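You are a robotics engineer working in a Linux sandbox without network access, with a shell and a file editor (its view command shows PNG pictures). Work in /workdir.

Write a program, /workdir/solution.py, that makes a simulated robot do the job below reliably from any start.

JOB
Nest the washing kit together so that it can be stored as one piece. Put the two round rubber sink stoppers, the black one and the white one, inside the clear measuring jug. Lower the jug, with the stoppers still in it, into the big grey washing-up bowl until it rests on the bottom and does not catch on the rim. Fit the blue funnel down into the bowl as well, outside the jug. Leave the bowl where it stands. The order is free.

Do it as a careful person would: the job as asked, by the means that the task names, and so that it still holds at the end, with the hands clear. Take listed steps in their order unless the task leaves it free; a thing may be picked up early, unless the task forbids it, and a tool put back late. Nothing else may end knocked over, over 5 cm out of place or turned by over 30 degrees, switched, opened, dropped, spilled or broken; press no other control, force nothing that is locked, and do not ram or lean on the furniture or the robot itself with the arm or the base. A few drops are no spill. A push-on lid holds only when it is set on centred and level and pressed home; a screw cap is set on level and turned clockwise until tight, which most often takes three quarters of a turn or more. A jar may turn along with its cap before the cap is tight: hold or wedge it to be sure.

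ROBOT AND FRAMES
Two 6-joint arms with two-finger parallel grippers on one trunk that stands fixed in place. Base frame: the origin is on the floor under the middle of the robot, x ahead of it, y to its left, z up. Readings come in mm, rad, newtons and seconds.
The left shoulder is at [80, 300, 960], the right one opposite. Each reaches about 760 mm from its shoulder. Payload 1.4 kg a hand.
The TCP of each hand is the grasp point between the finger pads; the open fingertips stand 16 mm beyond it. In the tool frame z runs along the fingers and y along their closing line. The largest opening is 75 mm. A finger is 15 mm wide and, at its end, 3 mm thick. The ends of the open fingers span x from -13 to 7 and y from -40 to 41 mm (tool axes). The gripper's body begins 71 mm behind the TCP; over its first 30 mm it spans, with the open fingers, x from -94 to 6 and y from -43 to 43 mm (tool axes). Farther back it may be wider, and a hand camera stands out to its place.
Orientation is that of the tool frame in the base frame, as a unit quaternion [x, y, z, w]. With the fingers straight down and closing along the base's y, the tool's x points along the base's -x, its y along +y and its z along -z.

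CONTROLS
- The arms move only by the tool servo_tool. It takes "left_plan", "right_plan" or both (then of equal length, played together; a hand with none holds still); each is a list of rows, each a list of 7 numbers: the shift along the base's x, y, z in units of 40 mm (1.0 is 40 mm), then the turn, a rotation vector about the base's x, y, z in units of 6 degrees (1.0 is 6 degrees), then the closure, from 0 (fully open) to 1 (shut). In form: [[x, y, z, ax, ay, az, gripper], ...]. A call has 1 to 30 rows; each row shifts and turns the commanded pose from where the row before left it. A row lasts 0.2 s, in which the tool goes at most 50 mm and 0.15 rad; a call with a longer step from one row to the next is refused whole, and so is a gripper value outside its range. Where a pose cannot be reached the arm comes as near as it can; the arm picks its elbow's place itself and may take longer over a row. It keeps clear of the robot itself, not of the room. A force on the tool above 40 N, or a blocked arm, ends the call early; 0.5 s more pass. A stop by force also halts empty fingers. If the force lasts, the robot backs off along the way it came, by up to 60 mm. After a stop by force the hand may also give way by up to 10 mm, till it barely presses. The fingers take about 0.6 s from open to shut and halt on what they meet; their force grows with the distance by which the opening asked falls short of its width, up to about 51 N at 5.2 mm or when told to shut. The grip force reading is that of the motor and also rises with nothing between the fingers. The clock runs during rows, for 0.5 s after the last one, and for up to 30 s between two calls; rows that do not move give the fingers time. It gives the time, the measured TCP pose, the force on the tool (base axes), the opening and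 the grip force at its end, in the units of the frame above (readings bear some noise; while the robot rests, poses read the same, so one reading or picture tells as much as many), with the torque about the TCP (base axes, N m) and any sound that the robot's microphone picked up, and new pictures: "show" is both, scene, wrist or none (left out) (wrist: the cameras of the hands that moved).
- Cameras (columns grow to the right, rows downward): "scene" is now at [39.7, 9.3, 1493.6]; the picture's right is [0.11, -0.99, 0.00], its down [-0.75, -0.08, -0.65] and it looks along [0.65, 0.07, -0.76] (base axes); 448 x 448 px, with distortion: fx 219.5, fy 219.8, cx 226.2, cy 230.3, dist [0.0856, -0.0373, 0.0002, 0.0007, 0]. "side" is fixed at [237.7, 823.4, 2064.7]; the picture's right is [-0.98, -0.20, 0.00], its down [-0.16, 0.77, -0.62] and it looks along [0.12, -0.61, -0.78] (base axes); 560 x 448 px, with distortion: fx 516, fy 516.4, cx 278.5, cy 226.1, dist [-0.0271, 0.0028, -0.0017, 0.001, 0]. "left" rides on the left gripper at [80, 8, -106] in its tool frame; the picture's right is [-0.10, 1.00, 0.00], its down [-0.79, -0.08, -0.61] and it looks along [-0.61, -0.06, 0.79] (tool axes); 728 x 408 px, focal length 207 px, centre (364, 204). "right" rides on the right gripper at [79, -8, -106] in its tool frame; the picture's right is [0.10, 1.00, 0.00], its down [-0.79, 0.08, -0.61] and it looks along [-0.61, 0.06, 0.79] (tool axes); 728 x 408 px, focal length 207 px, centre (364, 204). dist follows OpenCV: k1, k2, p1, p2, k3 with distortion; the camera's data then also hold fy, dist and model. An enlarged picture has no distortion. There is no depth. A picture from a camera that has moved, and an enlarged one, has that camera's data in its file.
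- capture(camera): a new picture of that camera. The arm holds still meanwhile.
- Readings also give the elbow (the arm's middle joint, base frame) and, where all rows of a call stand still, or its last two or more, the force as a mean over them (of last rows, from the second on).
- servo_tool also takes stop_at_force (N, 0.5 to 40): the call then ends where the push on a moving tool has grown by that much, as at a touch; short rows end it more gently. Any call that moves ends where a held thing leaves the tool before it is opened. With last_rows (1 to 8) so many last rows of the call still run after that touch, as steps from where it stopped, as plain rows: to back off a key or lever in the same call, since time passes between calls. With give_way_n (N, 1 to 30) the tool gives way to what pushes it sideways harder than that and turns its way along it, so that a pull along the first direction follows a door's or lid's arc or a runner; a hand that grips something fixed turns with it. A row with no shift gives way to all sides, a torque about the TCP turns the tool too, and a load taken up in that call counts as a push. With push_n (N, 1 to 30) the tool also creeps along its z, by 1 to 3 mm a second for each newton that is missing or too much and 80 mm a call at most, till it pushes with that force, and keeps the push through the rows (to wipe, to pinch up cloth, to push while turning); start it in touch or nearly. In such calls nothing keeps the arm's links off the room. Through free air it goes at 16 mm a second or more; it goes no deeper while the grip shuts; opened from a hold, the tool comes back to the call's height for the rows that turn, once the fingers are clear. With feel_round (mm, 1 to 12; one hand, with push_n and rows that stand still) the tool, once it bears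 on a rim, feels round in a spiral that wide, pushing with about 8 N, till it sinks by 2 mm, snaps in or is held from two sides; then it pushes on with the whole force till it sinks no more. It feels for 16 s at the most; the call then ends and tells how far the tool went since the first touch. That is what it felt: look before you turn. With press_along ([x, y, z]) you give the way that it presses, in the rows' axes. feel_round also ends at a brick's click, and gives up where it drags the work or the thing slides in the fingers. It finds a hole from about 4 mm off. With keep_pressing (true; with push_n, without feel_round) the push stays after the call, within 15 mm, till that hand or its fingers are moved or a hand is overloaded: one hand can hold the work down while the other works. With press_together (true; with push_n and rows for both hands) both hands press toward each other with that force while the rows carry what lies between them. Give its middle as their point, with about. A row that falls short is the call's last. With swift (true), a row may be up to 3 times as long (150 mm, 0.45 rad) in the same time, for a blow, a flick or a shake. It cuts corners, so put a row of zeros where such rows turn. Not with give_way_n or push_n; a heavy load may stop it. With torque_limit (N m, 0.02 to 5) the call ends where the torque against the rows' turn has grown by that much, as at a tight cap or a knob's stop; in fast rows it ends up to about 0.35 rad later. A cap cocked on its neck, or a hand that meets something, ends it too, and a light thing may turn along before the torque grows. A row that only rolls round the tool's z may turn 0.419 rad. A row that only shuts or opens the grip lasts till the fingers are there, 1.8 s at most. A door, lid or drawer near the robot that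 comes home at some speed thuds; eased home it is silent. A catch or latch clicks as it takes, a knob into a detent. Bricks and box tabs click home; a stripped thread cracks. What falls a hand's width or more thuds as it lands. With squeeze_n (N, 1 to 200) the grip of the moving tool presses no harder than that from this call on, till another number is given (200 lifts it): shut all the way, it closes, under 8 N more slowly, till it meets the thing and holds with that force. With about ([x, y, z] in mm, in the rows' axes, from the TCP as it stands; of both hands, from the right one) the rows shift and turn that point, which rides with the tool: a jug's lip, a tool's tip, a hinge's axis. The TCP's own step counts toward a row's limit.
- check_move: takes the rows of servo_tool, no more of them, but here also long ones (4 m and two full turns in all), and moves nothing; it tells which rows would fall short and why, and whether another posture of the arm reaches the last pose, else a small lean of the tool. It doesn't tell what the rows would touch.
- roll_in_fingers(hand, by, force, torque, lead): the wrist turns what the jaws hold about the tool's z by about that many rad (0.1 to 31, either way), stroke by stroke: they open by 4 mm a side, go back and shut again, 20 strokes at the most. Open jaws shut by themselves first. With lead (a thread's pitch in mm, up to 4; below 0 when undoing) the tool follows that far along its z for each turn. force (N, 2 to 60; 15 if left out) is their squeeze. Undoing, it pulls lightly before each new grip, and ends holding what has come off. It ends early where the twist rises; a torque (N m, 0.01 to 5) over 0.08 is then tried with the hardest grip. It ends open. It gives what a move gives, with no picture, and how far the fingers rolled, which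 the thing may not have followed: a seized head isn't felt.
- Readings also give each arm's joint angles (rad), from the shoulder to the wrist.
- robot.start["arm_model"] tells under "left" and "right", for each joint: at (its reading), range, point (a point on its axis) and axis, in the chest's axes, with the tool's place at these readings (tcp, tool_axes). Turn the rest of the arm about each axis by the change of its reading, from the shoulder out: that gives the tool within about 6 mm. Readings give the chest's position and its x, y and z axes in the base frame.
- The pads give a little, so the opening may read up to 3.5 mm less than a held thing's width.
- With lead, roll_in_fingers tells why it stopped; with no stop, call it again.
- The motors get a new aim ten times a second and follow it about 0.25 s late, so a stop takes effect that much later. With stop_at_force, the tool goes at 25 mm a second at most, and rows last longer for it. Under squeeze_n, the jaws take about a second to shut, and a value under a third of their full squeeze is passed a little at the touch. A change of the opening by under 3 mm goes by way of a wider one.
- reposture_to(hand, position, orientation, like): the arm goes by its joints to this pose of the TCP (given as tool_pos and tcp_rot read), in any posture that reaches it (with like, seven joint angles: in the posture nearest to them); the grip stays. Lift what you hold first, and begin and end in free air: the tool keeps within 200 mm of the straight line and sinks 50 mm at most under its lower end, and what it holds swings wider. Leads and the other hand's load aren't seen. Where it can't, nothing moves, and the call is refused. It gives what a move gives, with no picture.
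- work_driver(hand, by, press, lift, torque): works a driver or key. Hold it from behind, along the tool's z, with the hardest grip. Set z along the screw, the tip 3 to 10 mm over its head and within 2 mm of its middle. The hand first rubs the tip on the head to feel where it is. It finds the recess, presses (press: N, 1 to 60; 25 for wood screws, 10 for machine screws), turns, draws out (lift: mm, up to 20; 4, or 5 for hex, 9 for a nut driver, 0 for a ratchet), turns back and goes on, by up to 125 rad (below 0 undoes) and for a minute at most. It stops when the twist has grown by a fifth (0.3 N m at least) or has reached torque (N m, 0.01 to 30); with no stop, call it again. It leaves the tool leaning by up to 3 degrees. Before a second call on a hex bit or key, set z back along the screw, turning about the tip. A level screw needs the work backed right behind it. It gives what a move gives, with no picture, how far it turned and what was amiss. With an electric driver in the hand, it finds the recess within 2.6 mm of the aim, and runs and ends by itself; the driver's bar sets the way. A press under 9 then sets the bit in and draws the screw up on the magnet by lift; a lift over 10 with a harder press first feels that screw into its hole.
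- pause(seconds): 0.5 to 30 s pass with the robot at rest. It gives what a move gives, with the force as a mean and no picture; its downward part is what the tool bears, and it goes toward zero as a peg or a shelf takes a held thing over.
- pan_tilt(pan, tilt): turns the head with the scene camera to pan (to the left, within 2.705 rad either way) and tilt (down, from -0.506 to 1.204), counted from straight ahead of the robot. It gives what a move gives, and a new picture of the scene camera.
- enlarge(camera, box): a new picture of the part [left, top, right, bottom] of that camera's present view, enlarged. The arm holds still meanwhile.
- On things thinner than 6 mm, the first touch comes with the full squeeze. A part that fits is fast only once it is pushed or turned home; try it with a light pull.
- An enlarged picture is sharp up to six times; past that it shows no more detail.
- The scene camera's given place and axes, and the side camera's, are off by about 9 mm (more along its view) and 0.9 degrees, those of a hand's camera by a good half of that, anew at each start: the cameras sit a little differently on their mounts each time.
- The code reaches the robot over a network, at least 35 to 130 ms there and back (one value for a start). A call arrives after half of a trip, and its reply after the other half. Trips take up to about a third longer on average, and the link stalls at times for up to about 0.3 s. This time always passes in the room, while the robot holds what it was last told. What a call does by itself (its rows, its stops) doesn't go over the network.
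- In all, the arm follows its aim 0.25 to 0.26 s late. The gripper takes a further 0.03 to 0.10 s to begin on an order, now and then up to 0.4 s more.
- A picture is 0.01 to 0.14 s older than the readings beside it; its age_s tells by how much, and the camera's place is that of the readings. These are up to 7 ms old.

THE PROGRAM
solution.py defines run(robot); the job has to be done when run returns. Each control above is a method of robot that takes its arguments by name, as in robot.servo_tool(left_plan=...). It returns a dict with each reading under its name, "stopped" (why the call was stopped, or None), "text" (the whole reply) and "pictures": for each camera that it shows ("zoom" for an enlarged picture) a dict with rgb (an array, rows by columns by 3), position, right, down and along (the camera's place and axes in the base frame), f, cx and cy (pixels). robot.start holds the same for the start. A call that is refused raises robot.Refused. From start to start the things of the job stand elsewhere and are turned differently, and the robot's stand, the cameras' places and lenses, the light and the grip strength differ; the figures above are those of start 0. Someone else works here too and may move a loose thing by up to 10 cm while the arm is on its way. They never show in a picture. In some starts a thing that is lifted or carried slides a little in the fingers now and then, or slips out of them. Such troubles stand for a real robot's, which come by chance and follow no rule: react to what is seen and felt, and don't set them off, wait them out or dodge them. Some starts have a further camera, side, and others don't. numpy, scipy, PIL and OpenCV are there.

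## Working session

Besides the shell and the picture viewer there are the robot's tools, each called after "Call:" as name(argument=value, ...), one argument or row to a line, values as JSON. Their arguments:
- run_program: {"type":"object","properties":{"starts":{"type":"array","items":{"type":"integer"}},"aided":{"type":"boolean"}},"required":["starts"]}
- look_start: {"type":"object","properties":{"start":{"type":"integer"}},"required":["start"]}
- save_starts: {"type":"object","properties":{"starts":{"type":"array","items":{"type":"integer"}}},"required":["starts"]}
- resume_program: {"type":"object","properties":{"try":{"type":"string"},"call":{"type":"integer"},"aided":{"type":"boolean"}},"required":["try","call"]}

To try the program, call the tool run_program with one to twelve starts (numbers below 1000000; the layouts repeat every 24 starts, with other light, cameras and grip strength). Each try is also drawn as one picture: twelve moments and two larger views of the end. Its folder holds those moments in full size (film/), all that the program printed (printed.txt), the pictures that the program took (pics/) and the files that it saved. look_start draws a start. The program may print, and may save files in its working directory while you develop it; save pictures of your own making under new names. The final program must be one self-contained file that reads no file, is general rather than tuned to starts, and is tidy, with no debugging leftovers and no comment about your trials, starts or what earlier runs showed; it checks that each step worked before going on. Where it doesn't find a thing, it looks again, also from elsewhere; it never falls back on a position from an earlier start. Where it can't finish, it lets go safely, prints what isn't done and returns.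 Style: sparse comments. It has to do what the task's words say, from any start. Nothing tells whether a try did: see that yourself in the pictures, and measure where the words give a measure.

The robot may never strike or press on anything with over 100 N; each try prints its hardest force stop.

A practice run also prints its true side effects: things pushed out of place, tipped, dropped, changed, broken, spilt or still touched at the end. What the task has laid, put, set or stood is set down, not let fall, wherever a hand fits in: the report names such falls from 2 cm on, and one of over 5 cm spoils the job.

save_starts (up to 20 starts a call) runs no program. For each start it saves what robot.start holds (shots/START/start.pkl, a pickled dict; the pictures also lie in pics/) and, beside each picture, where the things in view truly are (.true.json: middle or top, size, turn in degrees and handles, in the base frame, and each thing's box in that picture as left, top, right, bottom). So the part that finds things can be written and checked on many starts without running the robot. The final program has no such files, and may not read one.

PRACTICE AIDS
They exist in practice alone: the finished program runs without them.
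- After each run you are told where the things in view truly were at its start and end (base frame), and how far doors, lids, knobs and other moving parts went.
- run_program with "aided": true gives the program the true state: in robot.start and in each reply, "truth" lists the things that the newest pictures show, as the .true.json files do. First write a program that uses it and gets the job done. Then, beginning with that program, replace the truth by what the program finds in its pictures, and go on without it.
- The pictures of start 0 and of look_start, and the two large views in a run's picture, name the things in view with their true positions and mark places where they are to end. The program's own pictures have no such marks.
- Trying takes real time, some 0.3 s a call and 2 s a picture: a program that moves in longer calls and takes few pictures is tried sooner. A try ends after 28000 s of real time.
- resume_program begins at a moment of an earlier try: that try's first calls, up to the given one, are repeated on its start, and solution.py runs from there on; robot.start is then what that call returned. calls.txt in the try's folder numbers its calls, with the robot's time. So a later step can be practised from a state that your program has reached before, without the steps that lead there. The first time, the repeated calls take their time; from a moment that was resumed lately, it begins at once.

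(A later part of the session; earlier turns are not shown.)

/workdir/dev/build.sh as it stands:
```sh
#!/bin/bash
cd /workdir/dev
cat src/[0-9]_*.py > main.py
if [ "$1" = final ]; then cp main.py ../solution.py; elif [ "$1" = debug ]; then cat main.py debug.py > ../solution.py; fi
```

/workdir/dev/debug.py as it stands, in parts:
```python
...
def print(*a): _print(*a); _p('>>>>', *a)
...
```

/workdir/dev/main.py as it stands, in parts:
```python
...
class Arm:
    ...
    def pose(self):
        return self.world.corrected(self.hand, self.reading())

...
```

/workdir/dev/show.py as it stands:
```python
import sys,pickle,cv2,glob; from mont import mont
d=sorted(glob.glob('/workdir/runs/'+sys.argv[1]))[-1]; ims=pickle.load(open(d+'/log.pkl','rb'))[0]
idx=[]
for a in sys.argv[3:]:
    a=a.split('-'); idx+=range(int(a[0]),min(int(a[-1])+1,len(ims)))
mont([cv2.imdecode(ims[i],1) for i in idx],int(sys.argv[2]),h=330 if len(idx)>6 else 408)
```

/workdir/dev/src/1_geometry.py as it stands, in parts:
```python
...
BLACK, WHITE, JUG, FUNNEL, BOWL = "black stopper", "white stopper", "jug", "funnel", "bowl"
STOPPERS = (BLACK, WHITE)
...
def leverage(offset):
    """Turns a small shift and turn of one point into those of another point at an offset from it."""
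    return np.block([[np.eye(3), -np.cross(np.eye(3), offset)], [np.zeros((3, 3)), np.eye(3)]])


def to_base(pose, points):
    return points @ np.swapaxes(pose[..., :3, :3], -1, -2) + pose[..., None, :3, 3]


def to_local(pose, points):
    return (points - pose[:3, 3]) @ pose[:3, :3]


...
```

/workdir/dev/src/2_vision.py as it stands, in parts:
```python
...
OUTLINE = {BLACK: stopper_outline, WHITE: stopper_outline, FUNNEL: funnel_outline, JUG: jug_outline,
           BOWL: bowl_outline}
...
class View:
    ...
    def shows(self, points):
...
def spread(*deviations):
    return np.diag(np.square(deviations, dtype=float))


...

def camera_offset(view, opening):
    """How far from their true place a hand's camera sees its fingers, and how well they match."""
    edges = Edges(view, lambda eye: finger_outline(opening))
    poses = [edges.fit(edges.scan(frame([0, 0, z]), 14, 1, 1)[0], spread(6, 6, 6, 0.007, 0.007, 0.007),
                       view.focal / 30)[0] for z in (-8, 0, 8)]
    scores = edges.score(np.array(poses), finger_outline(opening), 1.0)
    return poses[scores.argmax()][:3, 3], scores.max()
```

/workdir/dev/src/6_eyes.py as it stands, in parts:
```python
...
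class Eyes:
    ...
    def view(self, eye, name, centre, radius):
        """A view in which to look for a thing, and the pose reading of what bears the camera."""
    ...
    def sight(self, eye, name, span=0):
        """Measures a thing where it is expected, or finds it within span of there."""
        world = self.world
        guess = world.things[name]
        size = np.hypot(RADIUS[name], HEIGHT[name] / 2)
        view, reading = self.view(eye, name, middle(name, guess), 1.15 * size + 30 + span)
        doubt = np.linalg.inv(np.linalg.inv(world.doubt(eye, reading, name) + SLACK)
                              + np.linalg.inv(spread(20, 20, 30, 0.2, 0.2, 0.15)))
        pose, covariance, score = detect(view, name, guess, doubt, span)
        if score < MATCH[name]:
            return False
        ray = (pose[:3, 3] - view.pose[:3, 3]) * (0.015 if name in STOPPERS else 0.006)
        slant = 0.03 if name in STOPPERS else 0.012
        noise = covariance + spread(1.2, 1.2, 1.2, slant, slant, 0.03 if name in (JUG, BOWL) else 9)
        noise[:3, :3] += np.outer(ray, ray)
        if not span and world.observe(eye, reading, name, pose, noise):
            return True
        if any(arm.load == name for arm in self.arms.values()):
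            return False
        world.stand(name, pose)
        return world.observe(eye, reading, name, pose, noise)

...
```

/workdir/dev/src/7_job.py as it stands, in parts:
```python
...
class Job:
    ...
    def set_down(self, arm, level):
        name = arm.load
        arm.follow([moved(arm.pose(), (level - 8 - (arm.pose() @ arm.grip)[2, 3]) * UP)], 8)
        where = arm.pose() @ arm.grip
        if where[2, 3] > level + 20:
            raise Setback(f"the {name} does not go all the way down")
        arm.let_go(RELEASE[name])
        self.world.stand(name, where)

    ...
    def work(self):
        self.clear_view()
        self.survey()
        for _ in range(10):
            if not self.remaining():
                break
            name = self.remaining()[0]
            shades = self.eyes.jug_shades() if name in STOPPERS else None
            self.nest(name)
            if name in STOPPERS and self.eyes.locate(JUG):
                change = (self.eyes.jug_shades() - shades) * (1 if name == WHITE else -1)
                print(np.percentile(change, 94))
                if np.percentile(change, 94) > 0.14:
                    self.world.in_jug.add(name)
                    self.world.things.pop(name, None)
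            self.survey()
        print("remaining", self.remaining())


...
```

```bash
cd /workdir/dev; sed -n '/follow left \[ 5/,$p' ../runs/010_start19/trace.txt | cut -c1-190; python show.py 010_start19 5 50-69
```

```text
[ 83 120.3]   follow left [ 526.8  317.  1018.7    1.9   27.8    0. ] off [-0.7 -0.8  1.1  0.2 -0.2  0.3] [-6.3, 0.5, -3.5]
[ 84 120.3] #43 sight left funnel 0 True q 0.93 vis 1.00 inn [ 4.1 -5.   6.8 -0.8 -2.5  0.6] err [ 1.8  1.2 -0. ] eye [-0.   0.  -0.   2.2 -0.8  0.2]
[ 85 123.8]   follow left [ 530.5  322.3 1004.8  -12.6   58.4    0. ] off [-0.4 -0.5  0.5 -0.1 -0.   0. ] [3.6, 0.4, 1.1]
[ 86 123.8] #44 sight left funnel 0 True q 0.93 vis 0.60 inn [ 4.6  3.9  5.5  0.1 -0.5  0.3] err [ 0.8  1.8 -0. ] eye [-0.   0.  -0.   1.3 -1.7 -0.7]
[ 87 126.3]   follow left [557.6 316.5 958.  -12.6  58.4   0. ] off [-1.6  0.6  0.9 -0.  -0.   0.2] [-3.8, -0.2, -0.2]
[ 88 127.5]   settle off [-0.2 -1.2 -0.9  0.  -0.  -0.2] lead [ 4.6 -0.9  0.7] [-4.3, 0.0, -0.4]
[ 89 127.5] #45 sight left funnel 0 True q 0.86 vis 0.65 inn [-1.6 -3.2 -0.6 -0.   0.6 -0. ] err [ 0.2  1.9 -0. ] eye [-0.   0.  -0.   1.4 -1.1 -0.2]
[ 90 128.9]   fingers 0 15.7 56.6
[ 91 130.8]   follow left [558.1 317.7 988.1 -13.1  58.6   0.1] off [-0.8 -0.9  0.2  0.1 -0.2 -0.1] [0.3, 0.6, -2.4]
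[ 92 130.8] #46 sight scene funnel 0 True q 0.87 vis 0.66 inn [ 2.2  1.2 -2.6  0.4 -0.7  0. ] err [ 0.8  3.  -0.3] eye [ 3.6  1.2 -9.  -0.1  0.3 -0.4]
[ 93 130.8] #47 sight left funnel 0 True q 0.88 vis 0.40 inn [-2.1  0.6  2.  -0.7 -1.5 -0.8] err [-0.4  2.7  1.1] eye [-0.   0.  -0.   1.5 -1.2 -0.2]
[ 93 130.8]   GRIP funnel True tcp [ 2.5 -0.9 99.8] w 15.7 est [556.5 316.4 888.1] 1 true [556.8 313.7 887.    0. ]
[ 94 135.6]   follow left [ 517.6  107.1 1138.6  -34.3   47.7    0. ] off [-0.7 -1.2  2.2 -0.1 -0.5  0.1] [-5.7, 2.0, -4.2]
[ 95 135.6] #48 sight left bowl 0 True q 0.82 vis 0.50 inn [ 2.9 -5.8 -0.7 -0.9 -0.3  0.7] err [-1.7  1.4 -0.1] eye [-0.   0.  -0.   2.1 -1.6 -0. ]
[ 96 135.6] #49 sight scene funnel 0 True q 0.89 vis 0.74 inn [ 5.8 -0.5 -3.2 -1.3 -2.8 -0.6] err [-8.5  6.4  9.4] eye [ 5.2  1.5 -9.6 -0.1  0.2 -0.5]
[ 97 135.6] #50 sight left funnel 0 True q 0.93 vis 0.41 inn [-0.3 -0.5 -0.9 -1.  -1.  -0.2] err [-8.9  6.7  9. ] eye [ 0.   0.  -0.   2.1 -1.3  0.1]
[ 97 135.6]   GRIP funnel True tcp [  2.5  -1.4 101.6] w 15.4 est [ 502.8  118.1 1041. ] 7 true [ 511.7  111.4 1032.     7. ]
[ 98 141.1]   follow left [667.8  73.9 989.5 -15.1  54.9  -0.5] off [ 0.7 -1.2  5.4 -0.  -0.8 -0. ] [-8.2, 3.0, -3.6]
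[ 99 141.1] #51 sight scene funnel 0 True q 0.84 vis 0.53 inn [ 3.2 -2.  -1.2  0.1 -0.6  0.1] err [-1.   2.1  1.8] eye [ 5.3  2.1 -9.9 -0.1  0.2 -0.5]
[100 141.1] #52 sight left funnel 0 True q 0.84 vis 0.41 inn [-0.9  0.6 -0.5 -0.4 -1.1 -0.3] err [-1.4  2.4  2. ] eye [-0.   0.  -0.   2.1 -1.4  0.1]
[100 141.1]   GRIP funnel True tcp [  2.7  -1.3 102. ] w 15.4 est [667.7  71.  894. ] 1 true [669.2  68.6 892.    1. ]
[101 144.2]   follow left [668.2  71.6 956.1 -15.2  55.8  -0.3] off [ 4.  -2.4 11.1 -0.7 -1.7 -0.1] [7.6, -2.5, 2.0]
[103 146.4]   fingers 32.0 32.6 0.1
[104 148.4]   follow left [ 663.4   70.6 1002.3  -15.4   57.8   -0.6] off [ 0.6 -1.1 -0.3  0.  -0.1 -0.1] [-0.7, 1.0, -2.4]
[105 155.0]   follow left [ 230.  480. 1050.   46.   35.    0.] off [ 0.1  0.9  0.5  0.1 -0.  -0.3] [1.3, 0.0, 0.7]
[106 155.0] #53 sight scene bowl 0 True q 0.73 vis 1.00 inn [ 0.4  0.3 -0.7  0.4  0.1 -0.2] err [-2.3  2.1 -0.1] eye [  5.1   2.3 -10.   -0.1   0.2  -0.5]
[107 155.0] #54 sight scene funnel 0 True q 0.90 vis 1.00 inn [ 0.7  1.6 -0.9  0.  -0.3 -0. ] err [-0.6  2.3 -0. ] eye [  5.1   2.2 -10.1  -0.1   0.2  -0.5]
[108 155.0] #55 sight scene jug 0 True q 0.64 vis 1.00 inn [ 0.   0.1  0.5 -0.   0.2  0.3] err [0.2 0.  0.2] eye [  5.1   2.4 -10.1  -0.1   0.2  -0.5]
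[109 160.7]   follow right [ 595.9 -309.3 1066.4   -3.5   42.     0. ] off [-1.8 -1.1  1.1  0.1 -0.1  0.1] [-6.5, -0.5, -3.8]
[110 160.7] #56 sight right jug 0 True q 0.73 vis 0.85 inn [ 2.1  0.9 -5.2 -0.9  0.2 -0.5] err [0.4 0.1 0.2] eye [0.  0.  0.  0.2 1.2 0.3]
[111 165.3]   follow right [ 605.8 -340.1 1028.7  -30.8   41.9    3. ] off [-1.3  0.4  2.1  0.2 -0.1  0.3] [-1.4, 0.3, -0.3]
[112 165.3] #57 sight right jug 0 True q 0.71 vis 0.80 inn [ 0.9 -0.6 -1.2  0.2  0.2  0.2] err [0.5 0.1 0.2] eye [0.  0.  0.  0.3 1.2 0.2]
[113 167.9]   follow right [ 625.5 -350.3  978.4  -30.8   41.9    3. ] off [ 0.5  0.4  1.   0.1 -0.2  0.2] [-5.2, -0.1, -0.7]
[113 167.9]   settle off [ 0.5  0.4  1.   0.1 -0.2  0.2] lead [ 0.1 -1.6 -6.2] [-5.2, -0.1, -0.7]
[114 167.9] #58 sight right jug 0 True q 0.83 vis 0.77 inn [ 1.2 -1.7 -0.3 -0.  -0.6 -0.8] err [ 0.2 -0.   0.2] eye [0.  0.  0.  0.4 1.1 0.1]
[115 169.5]   fingers 0 6.1 55.9
[116 171.3]   follow right [ 625.4 -348.8 1009.5  -30.4   41.8    3.1] off [-1.3 -1.3 -3.1 -0.2  0.6  0.3] [-7.2, -0.1, -4.8]
[117 171.3] #59 sight scene jug 0 True q 0.66 vis 0.61 inn [-1.1  0.8  0.2  0.6  0.1  0.8] err [-0.7  1.2  1.9] eye [  5.    2.4 -10.1  -0.1   0.2  -0.5]
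[118 171.3] #60 sight right jug 0 True q 0.84 vis 0.67 inn [ 1.3 -1.8 -0.1 -0.4 -0.7 -1.3] err [0.1 0.5 1.2] eye [0.  0.  0.  0.5 1.  0.1]
[118 171.3]   GRIP jug True tcp [ 49.1 -25.1 121.6] w 6.1 est [ 648.1 -300.5  884.2] 1 true [ 648. -301.  883.    1.]
[119 177.1]   follow right [ 438.8 -113.3 1175.7   19.7   43.7    0. ] off [-0.6  0.   1.7 -0.5 -0.2  0.1] [3.5, 1.6, 1.9]
[120 177.1] #61 sight right bowl 0 True q 0.69 vis 0.90 inn [ 1.   4.  -1.5  0.2  0.3  0.3] err [-2.3  2.5 -0.1] eye [ 0.  -0.   0.   0.6  1.2  0.1]
[121 177.1] #62 sight scene jug 0 True q 0.58 vis 0.77 inn [ 0.7 -1.2 -2.4 -0.7 -0.4  0.4] err [ 3.9 -3.4  4.9] eye [  4.2   2.4 -10.2  -0.1   0.2  -0.5]
[122 177.1] #63 sight right jug 0 True q 0.68 vis 0.68 inn [ 2.6  1.9  1.8  0.5  0.4 -0.6] err [ 4.5 -1.6  6.3] eye [ 0.  -0.   0.   0.5  1.3  0.1]
[122 177.1]   GRIP jug True tcp [ 48.5 -26.7 122.1] w 6.1 est [ 424.2  -68.8 1052.3] 5 true [ 419.7  -67.2 1046.     4. ]
[123 183.1]   follow right [ 546.5  -42.  1010.    -4.6   41.7    3.2] off [-2.3 -2.2 -7.2 -0.9  0.9  0.5] [-0.9, -0.7, -1.3]
[124 183.1] #64 sight scene jug 0 True q 0.69 vis 0.42 inn [ 3.4 -0.7  4.7 -1.2 -4.2  0.2] err [-3.6 -0.9 11.8] eye [  2.4   0.9 -10.1  -0.2   0.2  -0.5]
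[125 183.1] #65 sight right jug 0 True q 0.80 vis 0.38 inn [-4.5 -0.9 -3.8 -0.6  3.9 -2.6] err [-5.2 -0.1 13. ] eye [ 0.  -0.   0.   0.   1.7  0.2]
[125 183.1]   GRIP jug True tcp [ 49.2 -25.8 123.2] w 5.4 est [549.7   9.6 883. ] 3 true [554.9   9.7 870.    5. ]
[126 185.8]   follow right [544.1 -41.  979.2  -4.   41.8   2.6] off [ 2.5  2.7 17.   1.3 -1.9  0.2] [8.5, 5.7, 5.5]
[128 188.0]   fingers 26.0 26.2 0.0
[129 190.0]   follow right [ 538.5  -37.9 1032.1   -3.7   43.6    4.1] off [-0.2  0.3  3.2  0.3 -0.3 -0.1] [-1.9, -1.7, -0.3]
[130 196.0]   follow right [ 230. -480. 1050.  -46.   35.    0.] off [-0.5  0.3 -1.1  0.2  0.7  0.2] [0.3, 1.9, -2.2]
[131 196.0] #66 sight scene bowl 0 True q 0.72 vis 1.00 inn [ 1.   0.  -0.9  0.2  0.2 -0.1] err [-2.2  4.9 -0.1] eye [  1.4   0.2 -10.1  -0.3   0.2  -0.5]
[132 196.0] #67 sight scene funnel 0 True q 0.69 vis 1.00 inn [ 1.5  0.1 -1.3 -0.  -0.2 -0. ] err [-0.4  5.  -0. ] eye [  1.4   0.1 -10.2  -0.3   0.2  -0.5]
[133 196.0] #68 sight scene jug 0 True q 0.72 vis 0.77 inn [ 0.6 -0.1  3.  -0.6  0.8 -3.5] err [-2.3  3.3  0. ] eye [  1.5   0.6 -10.   -0.2   0.2  -0.5]
[133 196.0] >>>> remaining []
[133 196.0] >>>> cpu 45
```

View /workdir/dev/v.png

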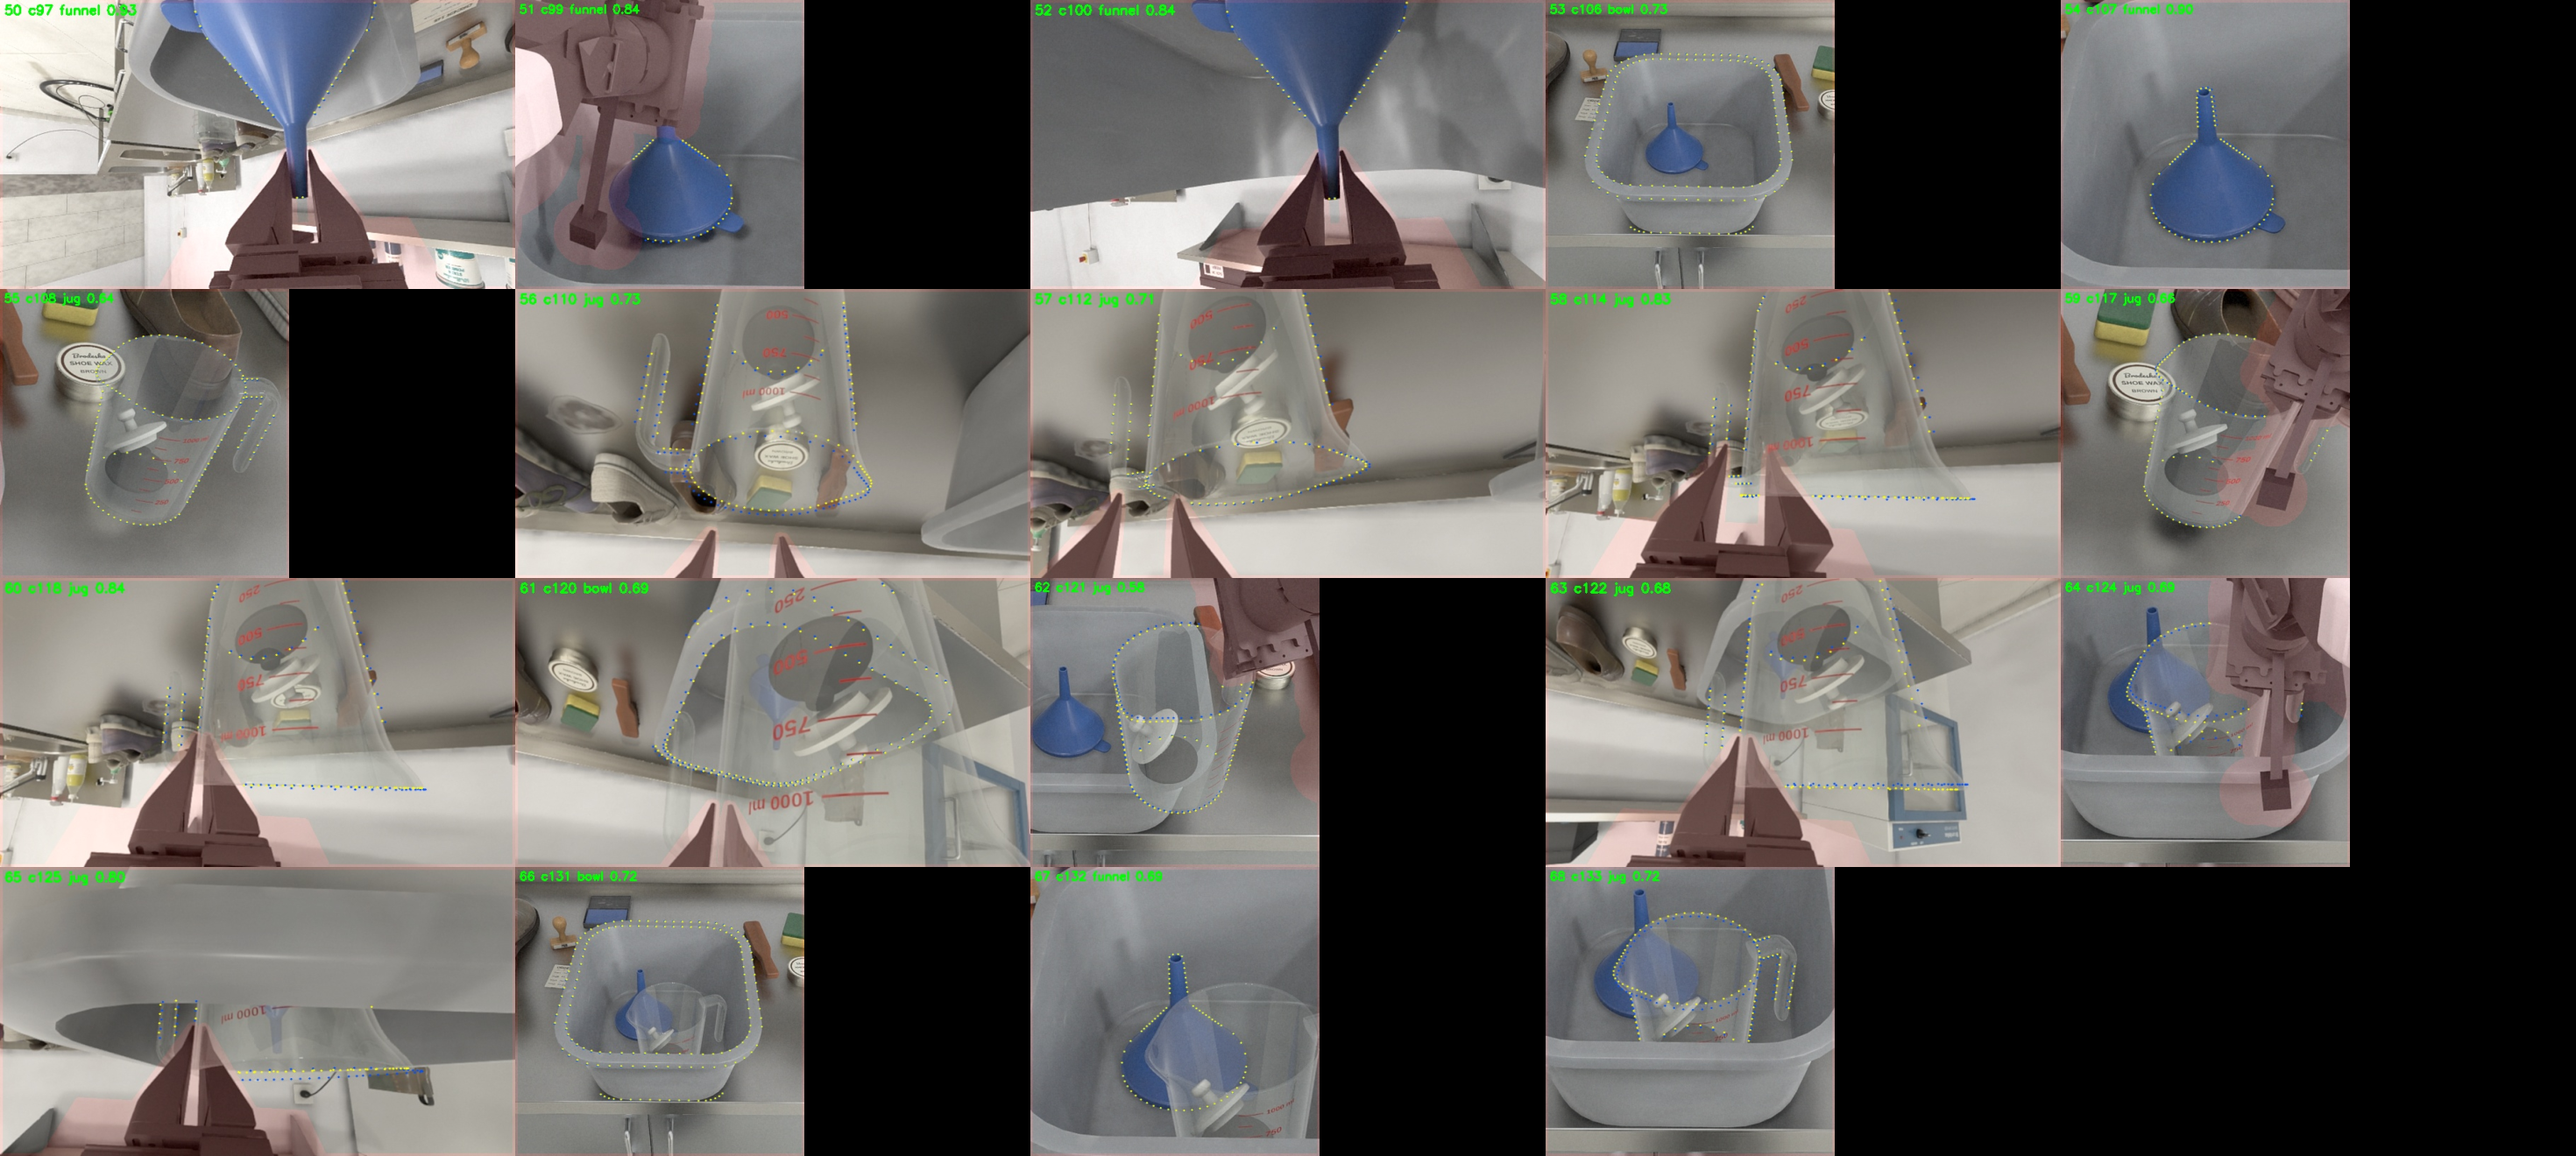

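```bash
cd /workdir/dev; python - <<'E'
p='src/6_eyes.py'; s=open(p).read()
s=s.replace('''        ray = (pose[:3, 3] - view.pose[:3, 3]) * (0.015 if name in STOPPERS else 0.006)
        slant = 0.03 if name in STOPPERS else 0.012
        noise = covariance + spread(1.2, 1.2, 1.2, slant, slant, 0.03 if name in (JUG, BOWL) else 9)
        noise[:3, :3] += np.outer(ray, ray)
''','''        noise = covariance + outline_error(view, name, pose)
''')
open(p,'w').write(s)
p='src/2_vision.py'; s=open(p).read()
s=s.replace('''def camera_offset(''','''def outline_error(view, name, pose):
    """The covariance that a fitted pose owes to its outline being only an approximation."""
    points = to_base(pose, OUTLINE[name](to_local(pose, view.pose[:3, 3]))[:, 0])
    shown = view.shows(points) + 1e-3
    centre = np.average(points, 0, shown)
    slant = (0.03 if name in STOPPERS else 0.012) / max(shown.mean(), 0.4) ** 2
    lever = leverage(pose[:3, 3] - centre)
    lever[:3, 5] = 0
    ray = np.r_[centre - view.pose[:3, 3], 0, 0, 0] * (0.015 if name in STOPPERS else 0.006)
    return lever @ spread(1.2, 1.2, 1.2, slant, slant, 0.03 if name in (JUG, BOWL) else 9) @ lever.T + np.outer(ray, ray)


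def camera_offset(''')
open(p,'w').write(s)
p='src/7_job.py'; s=open(p).read()
s=s.replace("level - 8 -","level - 4 -").replace("                print(np.percentile(change, 94))\n","")
open(p,'w').write(s)
E
./build.sh debug
```

```text
(no output)
```

Call:
run_program(
  starts=[2,3,6,7,8,10,11,13,15,16,17,18],
  aided=true,
)

```text
start 2: the program ran to its end; ended at 197 s after 136 calls; force stops 0; side effects: none; picture: runs/011_start2/film.png
truly, at the start (base frame, mm): black sink stopper middle [517.0, -212.0, 876.0], turned 170.0 degrees; measuring jug middle [650.0, -265.0, 930.0], turned -90.0 degrees; white sink stopper middle [528.0, -378.0, 876.0], turned 166.0 degrees; washing up bowl middle [650.0, 50.0, 933.0], turned -90.0 degrees; funnel middle [564.0, 344.0, 920.0], turned 35.0 degrees; order card middle [810.0, 270.0, 858.0], turned -97.0 degrees; brown wax tin's lid middle [820.0, -230.0, 878.0], turned -90.0 degrees; brown wax tin middle [820.0, -230.0, 869.0], turned -90.0 degrees; left cupboard door middle [529.0, 317.0, 475.0], turned to 0.0 degrees (shut 0.0, open 95.0); top drawer middle [697.0, -557.0, 705.0], slid to 0.0 (shut 0.0, open 440.0)
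truly, at the end (base frame, mm): black sink stopper middle [575.0, 9.0, 885.0], turned 32.0 degrees; measuring jug middle [594.0, -5.0, 934.0], turned -71.0 degrees; white sink stopper middle [609.0, 21.0, 898.0], turned -143.0 degrees; washing up bowl middle [650.0, 50.0, 933.0], turned -90.0 degrees; funnel middle [701.0, 92.0, 924.0], turned -40.0 degrees
truly, parts that move: left cupboard door turns from 0 (shut) to 95 (open) degrees: 0 at the start, 0 to 0 on the way, 0 at the end; top drawer slides from 0 (shut) to 440 (open) mm: 0 at the start, 0 to 0 on the way, 0 at the end; right cupboard door turns from 0 (shut) to 95 (open) degrees: 0 at the start, 0 to 0 on the way, 0 at the end; second drawer slides from 0 (shut) to 440 (open) mm: 0 at the start, 0 to 0 on the way, 0 at the end
remaining []
cpu 42

start 3: the program ran to its end; ended at 203 s after 134 calls; force stops 0; side effects: none; picture: runs/011_start3/film.png
truly, at the start (base frame, mm): black sink stopper middle [531.0, -277.0, 876.0], turned 85.0 degrees; measuring jug middle [650.0, -315.0, 930.0], turned -90.0 degrees; white sink stopper middle [610.0, -454.0, 876.0], turned -104.0 degrees; washing up bowl middle [650.0, 0.0, 933.0], turned -90.0 degrees; funnel middle [605.0, 321.0, 920.0], turned -21.0 degrees; order card middle [810.0, 220.0, 858.0], turned -97.0 degrees; left cupboard door middle [529.0, 267.0, 475.0], turned to 0.0 degrees (shut 0.0, open 95.0)
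truly, at the end (base frame, mm): black sink stopper middle [604.0, -43.0, 884.0], turned 83.0 degrees; measuring jug middle [601.0, -48.0, 934.0], turned -72.0 degrees; white sink stopper middle [581.0, -9.0, 902.0], turned -158.0 degrees; washing up bowl middle [650.0, 0.0, 933.0], turned -90.0 degrees; funnel middle [706.0, 58.0, 924.0], turned -54.0 degrees
truly, parts that move: left cupboard door turns from 0 (shut) to 95 (open) degrees: 0 at the start, 0 to 0 on the way, 0 at the end; top drawer slides from 0 (shut) to 440 (open) mm: 0 at the start, 0 to 0 on the way, 0 at the end; right cupboard door turns from 0 (shut) to 95 (open) degrees: 0 at the start, 0 to 0 on the way, 0 at the end; second drawer slides from 0 (shut) to 440 (open) mm: 0 at the start, 0 to 0 on the way, 0 at the end
remaining []
cpu 41

start 6: the program ran to its end; ended at 186 s after 126 calls; force stops 0; side effects: none; picture: runs/011_start6/film.png
truly, at the start (base frame, mm): black sink stopper middle [479.0, -176.0, 876.0], turned -85.0 degrees; measuring jug middle [540.0, -304.0, 930.0], turned -2.0 degrees; white sink stopper middle [444.0, -429.0, 876.0], turned 179.0 degrees; washing up bowl middle [550.0, 50.0, 933.0], turned -90.0 degrees; funnel middle [487.0, 433.0, 920.0], turned -116.0 degrees; order card middle [710.0, 270.0, 858.0], turned -97.0 degrees; left cupboard door middle [429.0, 317.0, 475.0], turned to 0.0 degrees (shut 0.0, open 95.0); brown wax tin's lid middle [720.0, -230.0, 878.0], turned -90.0 degrees; brown wax tin middle [720.0, -230.0, 869.0], turned -90.0 degrees; top drawer middle [597.0, -557.0, 705.0], slid to 0.0 (shut 0.0, open 440.0); rubber stamp middle [830.0, 320.0, 897.0], turned -73.0 degrees; left brown ankle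 boot middle [820.0, 450.0, 951.0], turned 0.0 degrees
truly, at the end (base frame, mm): black sink stopper middle [517.0, -6.0, 884.0], turned -86.0 degrees; measuring jug middle [516.0, -4.0, 934.0], turned 37.0 degrees; white sink stopper middle [478.0, -19.0, 893.0], turned -117.0 degrees; washing up bowl middle [550.0, 50.0, 933.0], turned -90.0 degrees; funnel middle [587.0, 109.0, 924.0], turned -147.0 degrees
truly, parts that move: left cupboard door turns from 0 (shut) to 95 (open) degrees: 0 at the start, 0 to 0 on the way, 0 at the end; top drawer slides from 0 (shut) to 440 (open) mm: 0 at the start, 0 to 0 on the way, 0 at the end; right cupboard door turns from 0 (shut) to 95 (open) degrees: 0 at the start, 0 to 0 on the way, 0 at the end; second drawer slides from 0 (shut) to 440 (open) mm: 0 at the start, 0 to 0 on the way, 0 at the end
remaining []
cpu 42

start 7: the program ran to its end; ended at 192 s after 131 calls; force stops 0; side effects: none; picture: runs/011_start7/film.png
truly, at the start (base frame, mm): black sink stopper middle [574.0, -137.0, 876.0], turned 174.0 degrees; measuring jug middle [694.0, -240.0, 930.0], turned -97.0 degrees; white sink stopper middle [518.0, -283.0, 876.0], turned -105.0 degrees; washing up bowl middle [650.0, 100.0, 933.0], turned -90.0 degrees; funnel middle [615.0, 453.0, 920.0], turned 26.0 degrees; top drawer middle [697.0, -507.0, 705.0], slid to 0.0 (shut 0.0, open 440.0); order card middle [810.0, 320.0, 858.0], turned -97.0 degrees; left cupboard door middle [529.0, 367.0, 475.0], turned to 0.0 degrees (shut 0.0, open 95.0); brown wax tin's lid middle [820.0, -180.0, 878.0], turned -90.0 degrees; brown wax tin middle [820.0, -180.0, 869.0], turned -90.0 degrees
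truly, at the end (base frame, mm): black sink stopper middle [595.0, 59.0, 884.0], turned 168.0 degrees; measuring jug middle [594.0, 42.0, 934.0], turned -65.0 degrees; white sink stopper middle [613.0, 73.0, 915.0], turned -64.0 degrees; washing up bowl middle [650.0, 100.0, 933.0], turned -90.0 degrees; funnel middle [702.0, 162.0, 924.0], turned 36.0 degrees
truly, parts that move: top drawer slides from 0 (shut) to 440 (open) mm: 0 at the start, 0 to 0 on the way, 0 at the end; left cupboard door turns from 0 (shut) to 95 (open) degrees: 0 at the start, 0 to 0 on the way, 0 at the end; right cupboard door turns from 0 (shut) to 95 (open) degrees: 0 at the start, 0 to 0 on the way, 0 at the end
remaining []
cpu 43

start 8: the program ran to its end; ended at 200 s after 140 calls; force stops 0; side effects: none; picture: runs/011_start8/film.png
truly, at the start (base frame, mm): black sink stopper middle [586.0, -260.0, 876.0], turned 160.0 degrees; measuring jug middle [700.0, -315.0, 930.0], turned -90.0 degrees; white sink stopper middle [591.0, -462.0, 876.0], turned 85.0 degrees; washing up bowl middle [700.0, 0.0, 933.0], turned -90.0 degrees; funnel middle [707.0, 284.0, 920.0], turned -54.0 degrees
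truly, at the end (base frame, mm): black sink stopper middle [654.0, -40.0, 884.0], turned -176.0 degrees; measuring jug middle [645.0, -54.0, 934.0], turned -64.0 degrees; white sink stopper middle [654.0, -34.0, 921.0], turned 121.0 degrees; washing up bowl middle [700.0, 0.0, 933.0], turned -90.0 degrees; funnel middle [749.0, 50.0, 924.0], turned -70.0 degrees
truly, parts that move: top drawer slides from 0 (shut) to 440 (open) mm: 0 at the start, 0 to 0 on the way, 0 at the end; right cupboard door turns from 0 (shut) to 95 (open) degrees: 0 at the start, 0 to 0 on the way, 0 at the end; second drawer slides from 0 (shut) to 440 (open) mm: 0 at the start, 0 to 0 on the way, 0 at the end
remaining []
cpu 44

start 10: the program ran to its end; ended at 196 s after 133 calls; force stops 0; side effects: none; picture: runs/011_start10/film.png
truly, at the start (base frame, mm): black sink stopper middle [560.0, -220.0, 876.0], turned -148.0 degrees; measuring jug middle [674.0, -374.0, 930.0], turned 94.0 degrees; white sink stopper middle [511.0, -360.0, 876.0], turned 158.0 degrees; washing up bowl middle [650.0, 50.0, 933.0], turned -90.0 degrees; funnel middle [617.0, 375.0, 920.0], turned -139.0 degrees; order card middle [810.0, 270.0, 858.0], turned -97.0 degrees; brown wax tin's lid middle [820.0, -230.0, 878.0], turned -90.0 degrees; brown wax tin middle [820.0, -230.0, 869.0], turned -90.0 degrees; left cupboard door middle [529.0, 317.0, 475.0], turned to 0.0 degrees (shut 0.0, open 95.0); top drawer middle [697.0, -557.0, 705.0], slid to 0.0 (shut 0.0, open 440.0)
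truly, at the end (base frame, mm): black sink stopper middle [609.0, -28.0, 891.0], turned 178.0 degrees; measuring jug middle [597.0, -6.0, 934.0], turned 82.0 degrees; white sink stopper middle [616.0, -26.0, 928.0], turned 129.0 degrees; washing up bowl middle [650.0, 50.0, 933.0], turned -90.0 degrees; funnel middle [698.0, 114.0, 924.0], turned -161.0 degrees
truly, parts that move: left cupboard door turns from 0 (shut) to 95 (open) degrees: 0 at the start, 0 to 0 on the way, 0 at the end; top drawer slides from 0 (shut) to 440 (open) mm: 0 at the start, 0 to 0 on the way, 0 at the end; right cupboard door turns from 0 (shut) to 95 (open) degrees: 0 at the start, 0 to 0 on the way, 0 at the end
remaining []
cpu 42

start 11: the program ran to its end; ended at 208 s after 136 calls; force stops 0; side effects: none; picture: runs/011_start11/film.png
truly, at the start (base frame, mm): black sink stopper middle [541.0, -230.0, 876.0], turned -83.0 degrees; measuring jug middle [661.0, -294.0, 930.0], turned -97.0 degrees; white sink stopper middle [514.0, -411.0, 876.0], turned -174.0 degrees; washing up bowl middle [650.0, 50.0, 933.0], turned -90.0 degrees; funnel middle [659.0, 380.0, 920.0], turned -42.0 degrees; order card middle [810.0, 270.0, 858.0], turned -97.0 degrees; brown wax tin's lid middle [820.0, -230.0, 878.0], turned -90.0 degrees; brown wax tin middle [820.0, -230.0, 869.0], turned -90.0 degrees; top drawer middle [697.0, -557.0, 705.0], slid to 0.0 (shut 0.0, open 440.0); left cupboard door middle [529.0, 317.0, 475.0], turned to 0.0 degrees (shut 0.0, open 95.0)
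truly, at the end (base frame, mm): black sink stopper middle [601.0, 15.0, 884.0], turned -47.0 degrees; measuring jug middle [593.0, -5.0, 934.0], turned -71.0 degrees; white sink stopper middle [591.0, 40.0, 910.0], turned -144.0 degrees; washing up bowl middle [650.0, 50.0, 933.0], turned -90.0 degrees; funnel middle [706.0, 110.0, 924.0], turned -69.0 degrees
truly, parts that move: top drawer slides from 0 (shut) to 440 (open) mm: 0 at the start, 0 to 0 on the way, 0 at the end; left cupboard door turns from 0 (shut) to 95 (open) degrees: 0 at the start, 0 to 0 on the way, 0 at the end; right cupboard door turns from 0 (shut) to 95 (open) degrees: 0 at the start, 0 to 0 on the way, 0 at the end; second drawer slides from 0 (shut) to 440 (open) mm: 0 at the start, 0 to 0 on the way, 0 at the end
remaining []
cpu 43

start 13: the program ran to its end; ended at 187 s after 132 calls; force stops 0; side effects: none; picture: runs/011_start13/film.png
truly, at the start (base frame, mm): black sink stopper middle [467.0, -219.0, 876.0], turned 104.0 degrees; measuring jug middle [549.0, -369.0, 930.0], turned -91.0 degrees; white sink stopper middle [429.0, -410.0, 876.0], turned 116.0 degrees; washing up bowl middle [550.0, 50.0, 933.0], turned -90.0 degrees; funnel middle [555.0, 377.0, 920.0], turned 79.0 degrees; order card middle [710.0, 270.0, 858.0], turned -97.0 degrees; left cupboard door middle [429.0, 317.0, 475.0], turned to 0.0 degrees (shut 0.0, open 95.0); brown wax tin's lid middle [720.0, -230.0, 878.0], turned -90.0 degrees; brown wax tin middle [720.0, -230.0, 869.0], turned -90.0 degrees; top drawer middle [597.0, -557.0, 705.0], slid to 0.0 (shut 0.0, open 440.0); rubber stamp middle [830.0, 320.0, 897.0], turned -73.0 degrees; left brown ankle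 boot middle [820.0, 450.0, 951.0], turned 0.0 degrees
truly, at the end (base frame, mm): black sink stopper middle [506.0, -11.0, 884.0], turned 154.0 degrees; measuring jug middle [521.0, -14.0, 934.0], turned -22.0 degrees; white sink stopper middle [515.0, 19.0, 904.0], turned -174.0 degrees; washing up bowl middle [550.0, 50.0, 933.0], turned -90.0 degrees; funnel middle [599.0, 112.0, 924.0], turned 89.0 degrees
truly, parts that move: left cupboard door turns from 0 (shut) to 95 (open) degrees: 0 at the start, 0 to 0 on the way, 0 at the end; top drawer slides from 0 (shut) to 440 (open) mm: 0 at the start, 0 to 0 on the way, 0 at the end; right cupboard door turns from 0 (shut) to 95 (open) degrees: 0 at the start, 0 to 0 on the way, 0 at the end; second drawer slides from 0 (shut) to 440 (open) mm: 0 at the start, 0 to 0 on the way, 0 at the end
remaining []
cpu 45

start 15: the program ran to its end; ended at 193 s after 136 calls; force stops 0; side effects: none; picture: runs/011_start15/film.png
truly, at the start (base frame, mm): black sink stopper middle [512.0, -266.0, 876.0], turned -96.0 degrees; measuring jug middle [654.0, -379.0, 930.0], turned 95.0 degrees; white sink stopper middle [531.0, -426.0, 876.0], turned 71.0 degrees; washing up bowl middle [650.0, 0.0, 933.0], turned -90.0 degrees; funnel middle [572.0, 395.0, 920.0], turned -122.0 degrees; order card middle [810.0, 220.0, 858.0], turned -97.0 degrees; left cupboard door middle [529.0, 267.0, 475.0], turned to 0.0 degrees (shut 0.0, open 95.0)
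truly, at the end (base frame, mm): black sink stopper middle [573.0, -70.0, 884.0], turned -130.0 degrees; measuring jug middle [586.0, -57.0, 934.0], turned 82.0 degrees; white sink stopper middle [601.0, -87.0, 904.0], turned 52.0 degrees; washing up bowl middle [650.0, 0.0, 933.0], turned -90.0 degrees; funnel middle [695.0, 62.0, 924.0], turned -135.0 degrees
truly, parts that move: left cupboard door turns from 0 (shut) to 95 (open) degrees: 0 at the start, 0 to 0 on the way, 0 at the end; right cupboard door turns from 0 (shut) to 95 (open) degrees: 0 at the start, 0 to 0 on the way, 0 at the end; top drawer slides from 0 (shut) to 440 (open) mm: 0 at the start, 0 to 0 on the way, 0 at the end; second drawer slides from 0 (shut) to 440 (open) mm: 0 at the start, 0 to 0 on the way, 0 at the end
remaining []
cpu 43

start 16: the program ran to its end; ended at 198 s after 136 calls; force stops 0; side effects: none; picture: runs/011_start16/film.png
truly, at the start (base frame, mm): black sink stopper middle [509.0, -196.0, 876.0], turned -82.0 degrees; measuring jug middle [691.0, -214.0, 930.0], turned -89.0 degrees; white sink stopper middle [589.0, -398.0, 876.0], turned 99.0 degrees; washing up bowl middle [650.0, 100.0, 933.0], turned -90.0 degrees; funnel middle [663.0, 457.0, 920.0], turned -4.0 degrees; top drawer middle [697.0, -507.0, 705.0], slid to 0.0 (shut 0.0, open 440.0); order card middle [810.0, 320.0, 858.0], turned -97.0 degrees; left cupboard door middle [529.0, 367.0, 475.0], turned to 0.0 degrees (shut 0.0, open 95.0); brown wax tin's lid middle [820.0, -180.0, 878.0], turned -90.0 degrees; brown wax tin middle [820.0, -180.0, 869.0], turned -90.0 degrees
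truly, at the end (base frame, mm): black sink stopper middle [592.0, 47.0, 884.0], turned -62.0 degrees; measuring jug middle [597.0, 38.0, 934.0], turned -65.0 degrees; white sink stopper middle [570.0, 70.0, 904.0], turned 70.0 degrees; washing up bowl middle [651.0, 100.0, 933.0], turned -90.0 degrees; funnel middle [706.0, 161.0, 924.0], turned -22.0 degrees
truly, parts that move: top drawer slides from 0 (shut) to 440 (open) mm: 0 at the start, 0 to 0 on the way, 0 at the end; left cupboard door turns from 0 (shut) to 95 (open) degrees: 0 at the start, 0 to 0 on the way, 0 at the end; second drawer slides from 0 (shut) to 440 (open) mm: 0 at the start, 0 to 0 on the way, 0 at the end
remaining []
cpu 44

start 17: the program ran to its end; ended at 201 s after 135 calls; force stops 0; side effects: none; picture: runs/011_start17/film.png
truly, at the start (base frame, mm): black sink stopper middle [514.0, -201.0, 876.0], turned 5.0 degrees; measuring jug middle [656.0, -303.0, 930.0], turned -103.0 degrees; white sink stopper middle [509.0, -402.0, 876.0], turned 81.0 degrees; washing up bowl middle [650.0, 50.0, 933.0], turned -90.0 degrees; funnel middle [566.0, 341.0, 920.0], turned -172.0 degrees; order card middle [810.0, 270.0, 858.0], turned -97.0 degrees; brown wax tin's lid middle [820.0, -230.0, 878.0], turned -90.0 degrees; brown wax tin middle [820.0, -230.0, 869.0], turned -90.0 degrees; top drawer middle [697.0, -557.0, 705.0], slid to 0.0 (shut 0.0, open 440.0); left cupboard door middle [529.0, 317.0, 475.0], turned to 0.0 degrees (shut 0.0, open 95.0)
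truly, at the end (base frame, mm): black sink stopper middle [600.0, 20.0, 884.0], turned 62.0 degrees; measuring jug middle [592.0, -5.0, 934.0], turned -71.0 degrees; white sink stopper middle [601.0, 22.0, 921.0], turned 154.0 degrees; washing up bowl middle [650.0, 50.0, 933.0], turned -90.0 degrees; funnel middle [690.0, 118.0, 924.0], turned 173.0 degrees
truly, parts that move: top drawer slides from 0 (shut) to 440 (open) mm: 0 at the start, 0 to 0 on the way, 0 at the end; left cupboard door turns from 0 (shut) to 95 (open) degrees: 0 at the start, 0 to 0 on the way, 0 at the end; right cupboard door turns from 0 (shut) to 95 (open) degrees: 0 at the start, 0 to 0 on the way, 0 at the end; second drawer slides from 0 (shut) to 440 (open) mm: 0 at the start, 0 to 0 on the way, 0 at the end
remaining []
cpu 45

start 18: the program ran to its end; ended at 201 s after 131 calls; force stops 0; side effects: none; picture: runs/011_start18/film.png
truly, at the start (base frame, mm): black sink stopper middle [514.0, -201.0, 876.0], turned -28.0 degrees; measuring jug middle [650.0, -265.0, 930.0], turned -90.0 degrees; white sink stopper middle [528.0, -355.0, 876.0], turned 118.0 degrees; washing up bowl middle [632.0, 85.0, 933.0], turned 2.0 degrees; funnel middle [637.0, 408.0, 920.0], turned 91.0 degrees; order card middle [810.0, 270.0, 858.0], turned -97.0 degrees; brown wax tin's lid middle [820.0, -230.0, 878.0], turned -90.0 degrees; brown wax tin middle [820.0, -230.0, 869.0], turned -90.0 degrees; left cupboard door middle [529.0, 317.0, 475.0], turned to 0.0 degrees (shut 0.0, open 95.0); top drawer middle [697.0, -557.0, 705.0], slid to 0.0 (shut 0.0, open 440.0)
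truly, at the end (base frame, mm): black sink stopper middle [536.0, 57.0, 894.0], turned -23.0 degrees; measuring jug middle [560.0, 47.0, 934.0], turned -67.0 degrees; white sink stopper middle [581.0, 66.0, 894.0], turned 140.0 degrees; washing up bowl middle [632.0, 85.0, 933.0], turned 2.0 degrees; funnel middle [709.0, 132.0, 924.0], turned 59.0 degrees
truly, parts that move: left cupboard door turns from 0 (shut) to 95 (open) degrees: 0 at the start, 0 to 0 on the way, 0 at the end; top drawer slides from 0 (shut) to 440 (open) mm: 0 at the start, 0 to 0 on the way, 0 at the end; right cupboard door turns from 0 (shut) to 95 (open) degrees: 0 at the start, 0 to 0 on the way, 0 at the end; second drawer slides from 0 (shut) to 440 (open) mm: 0 at the start, 0 to 0 on the way, 0 at the end
remaining []
cpu 43
```

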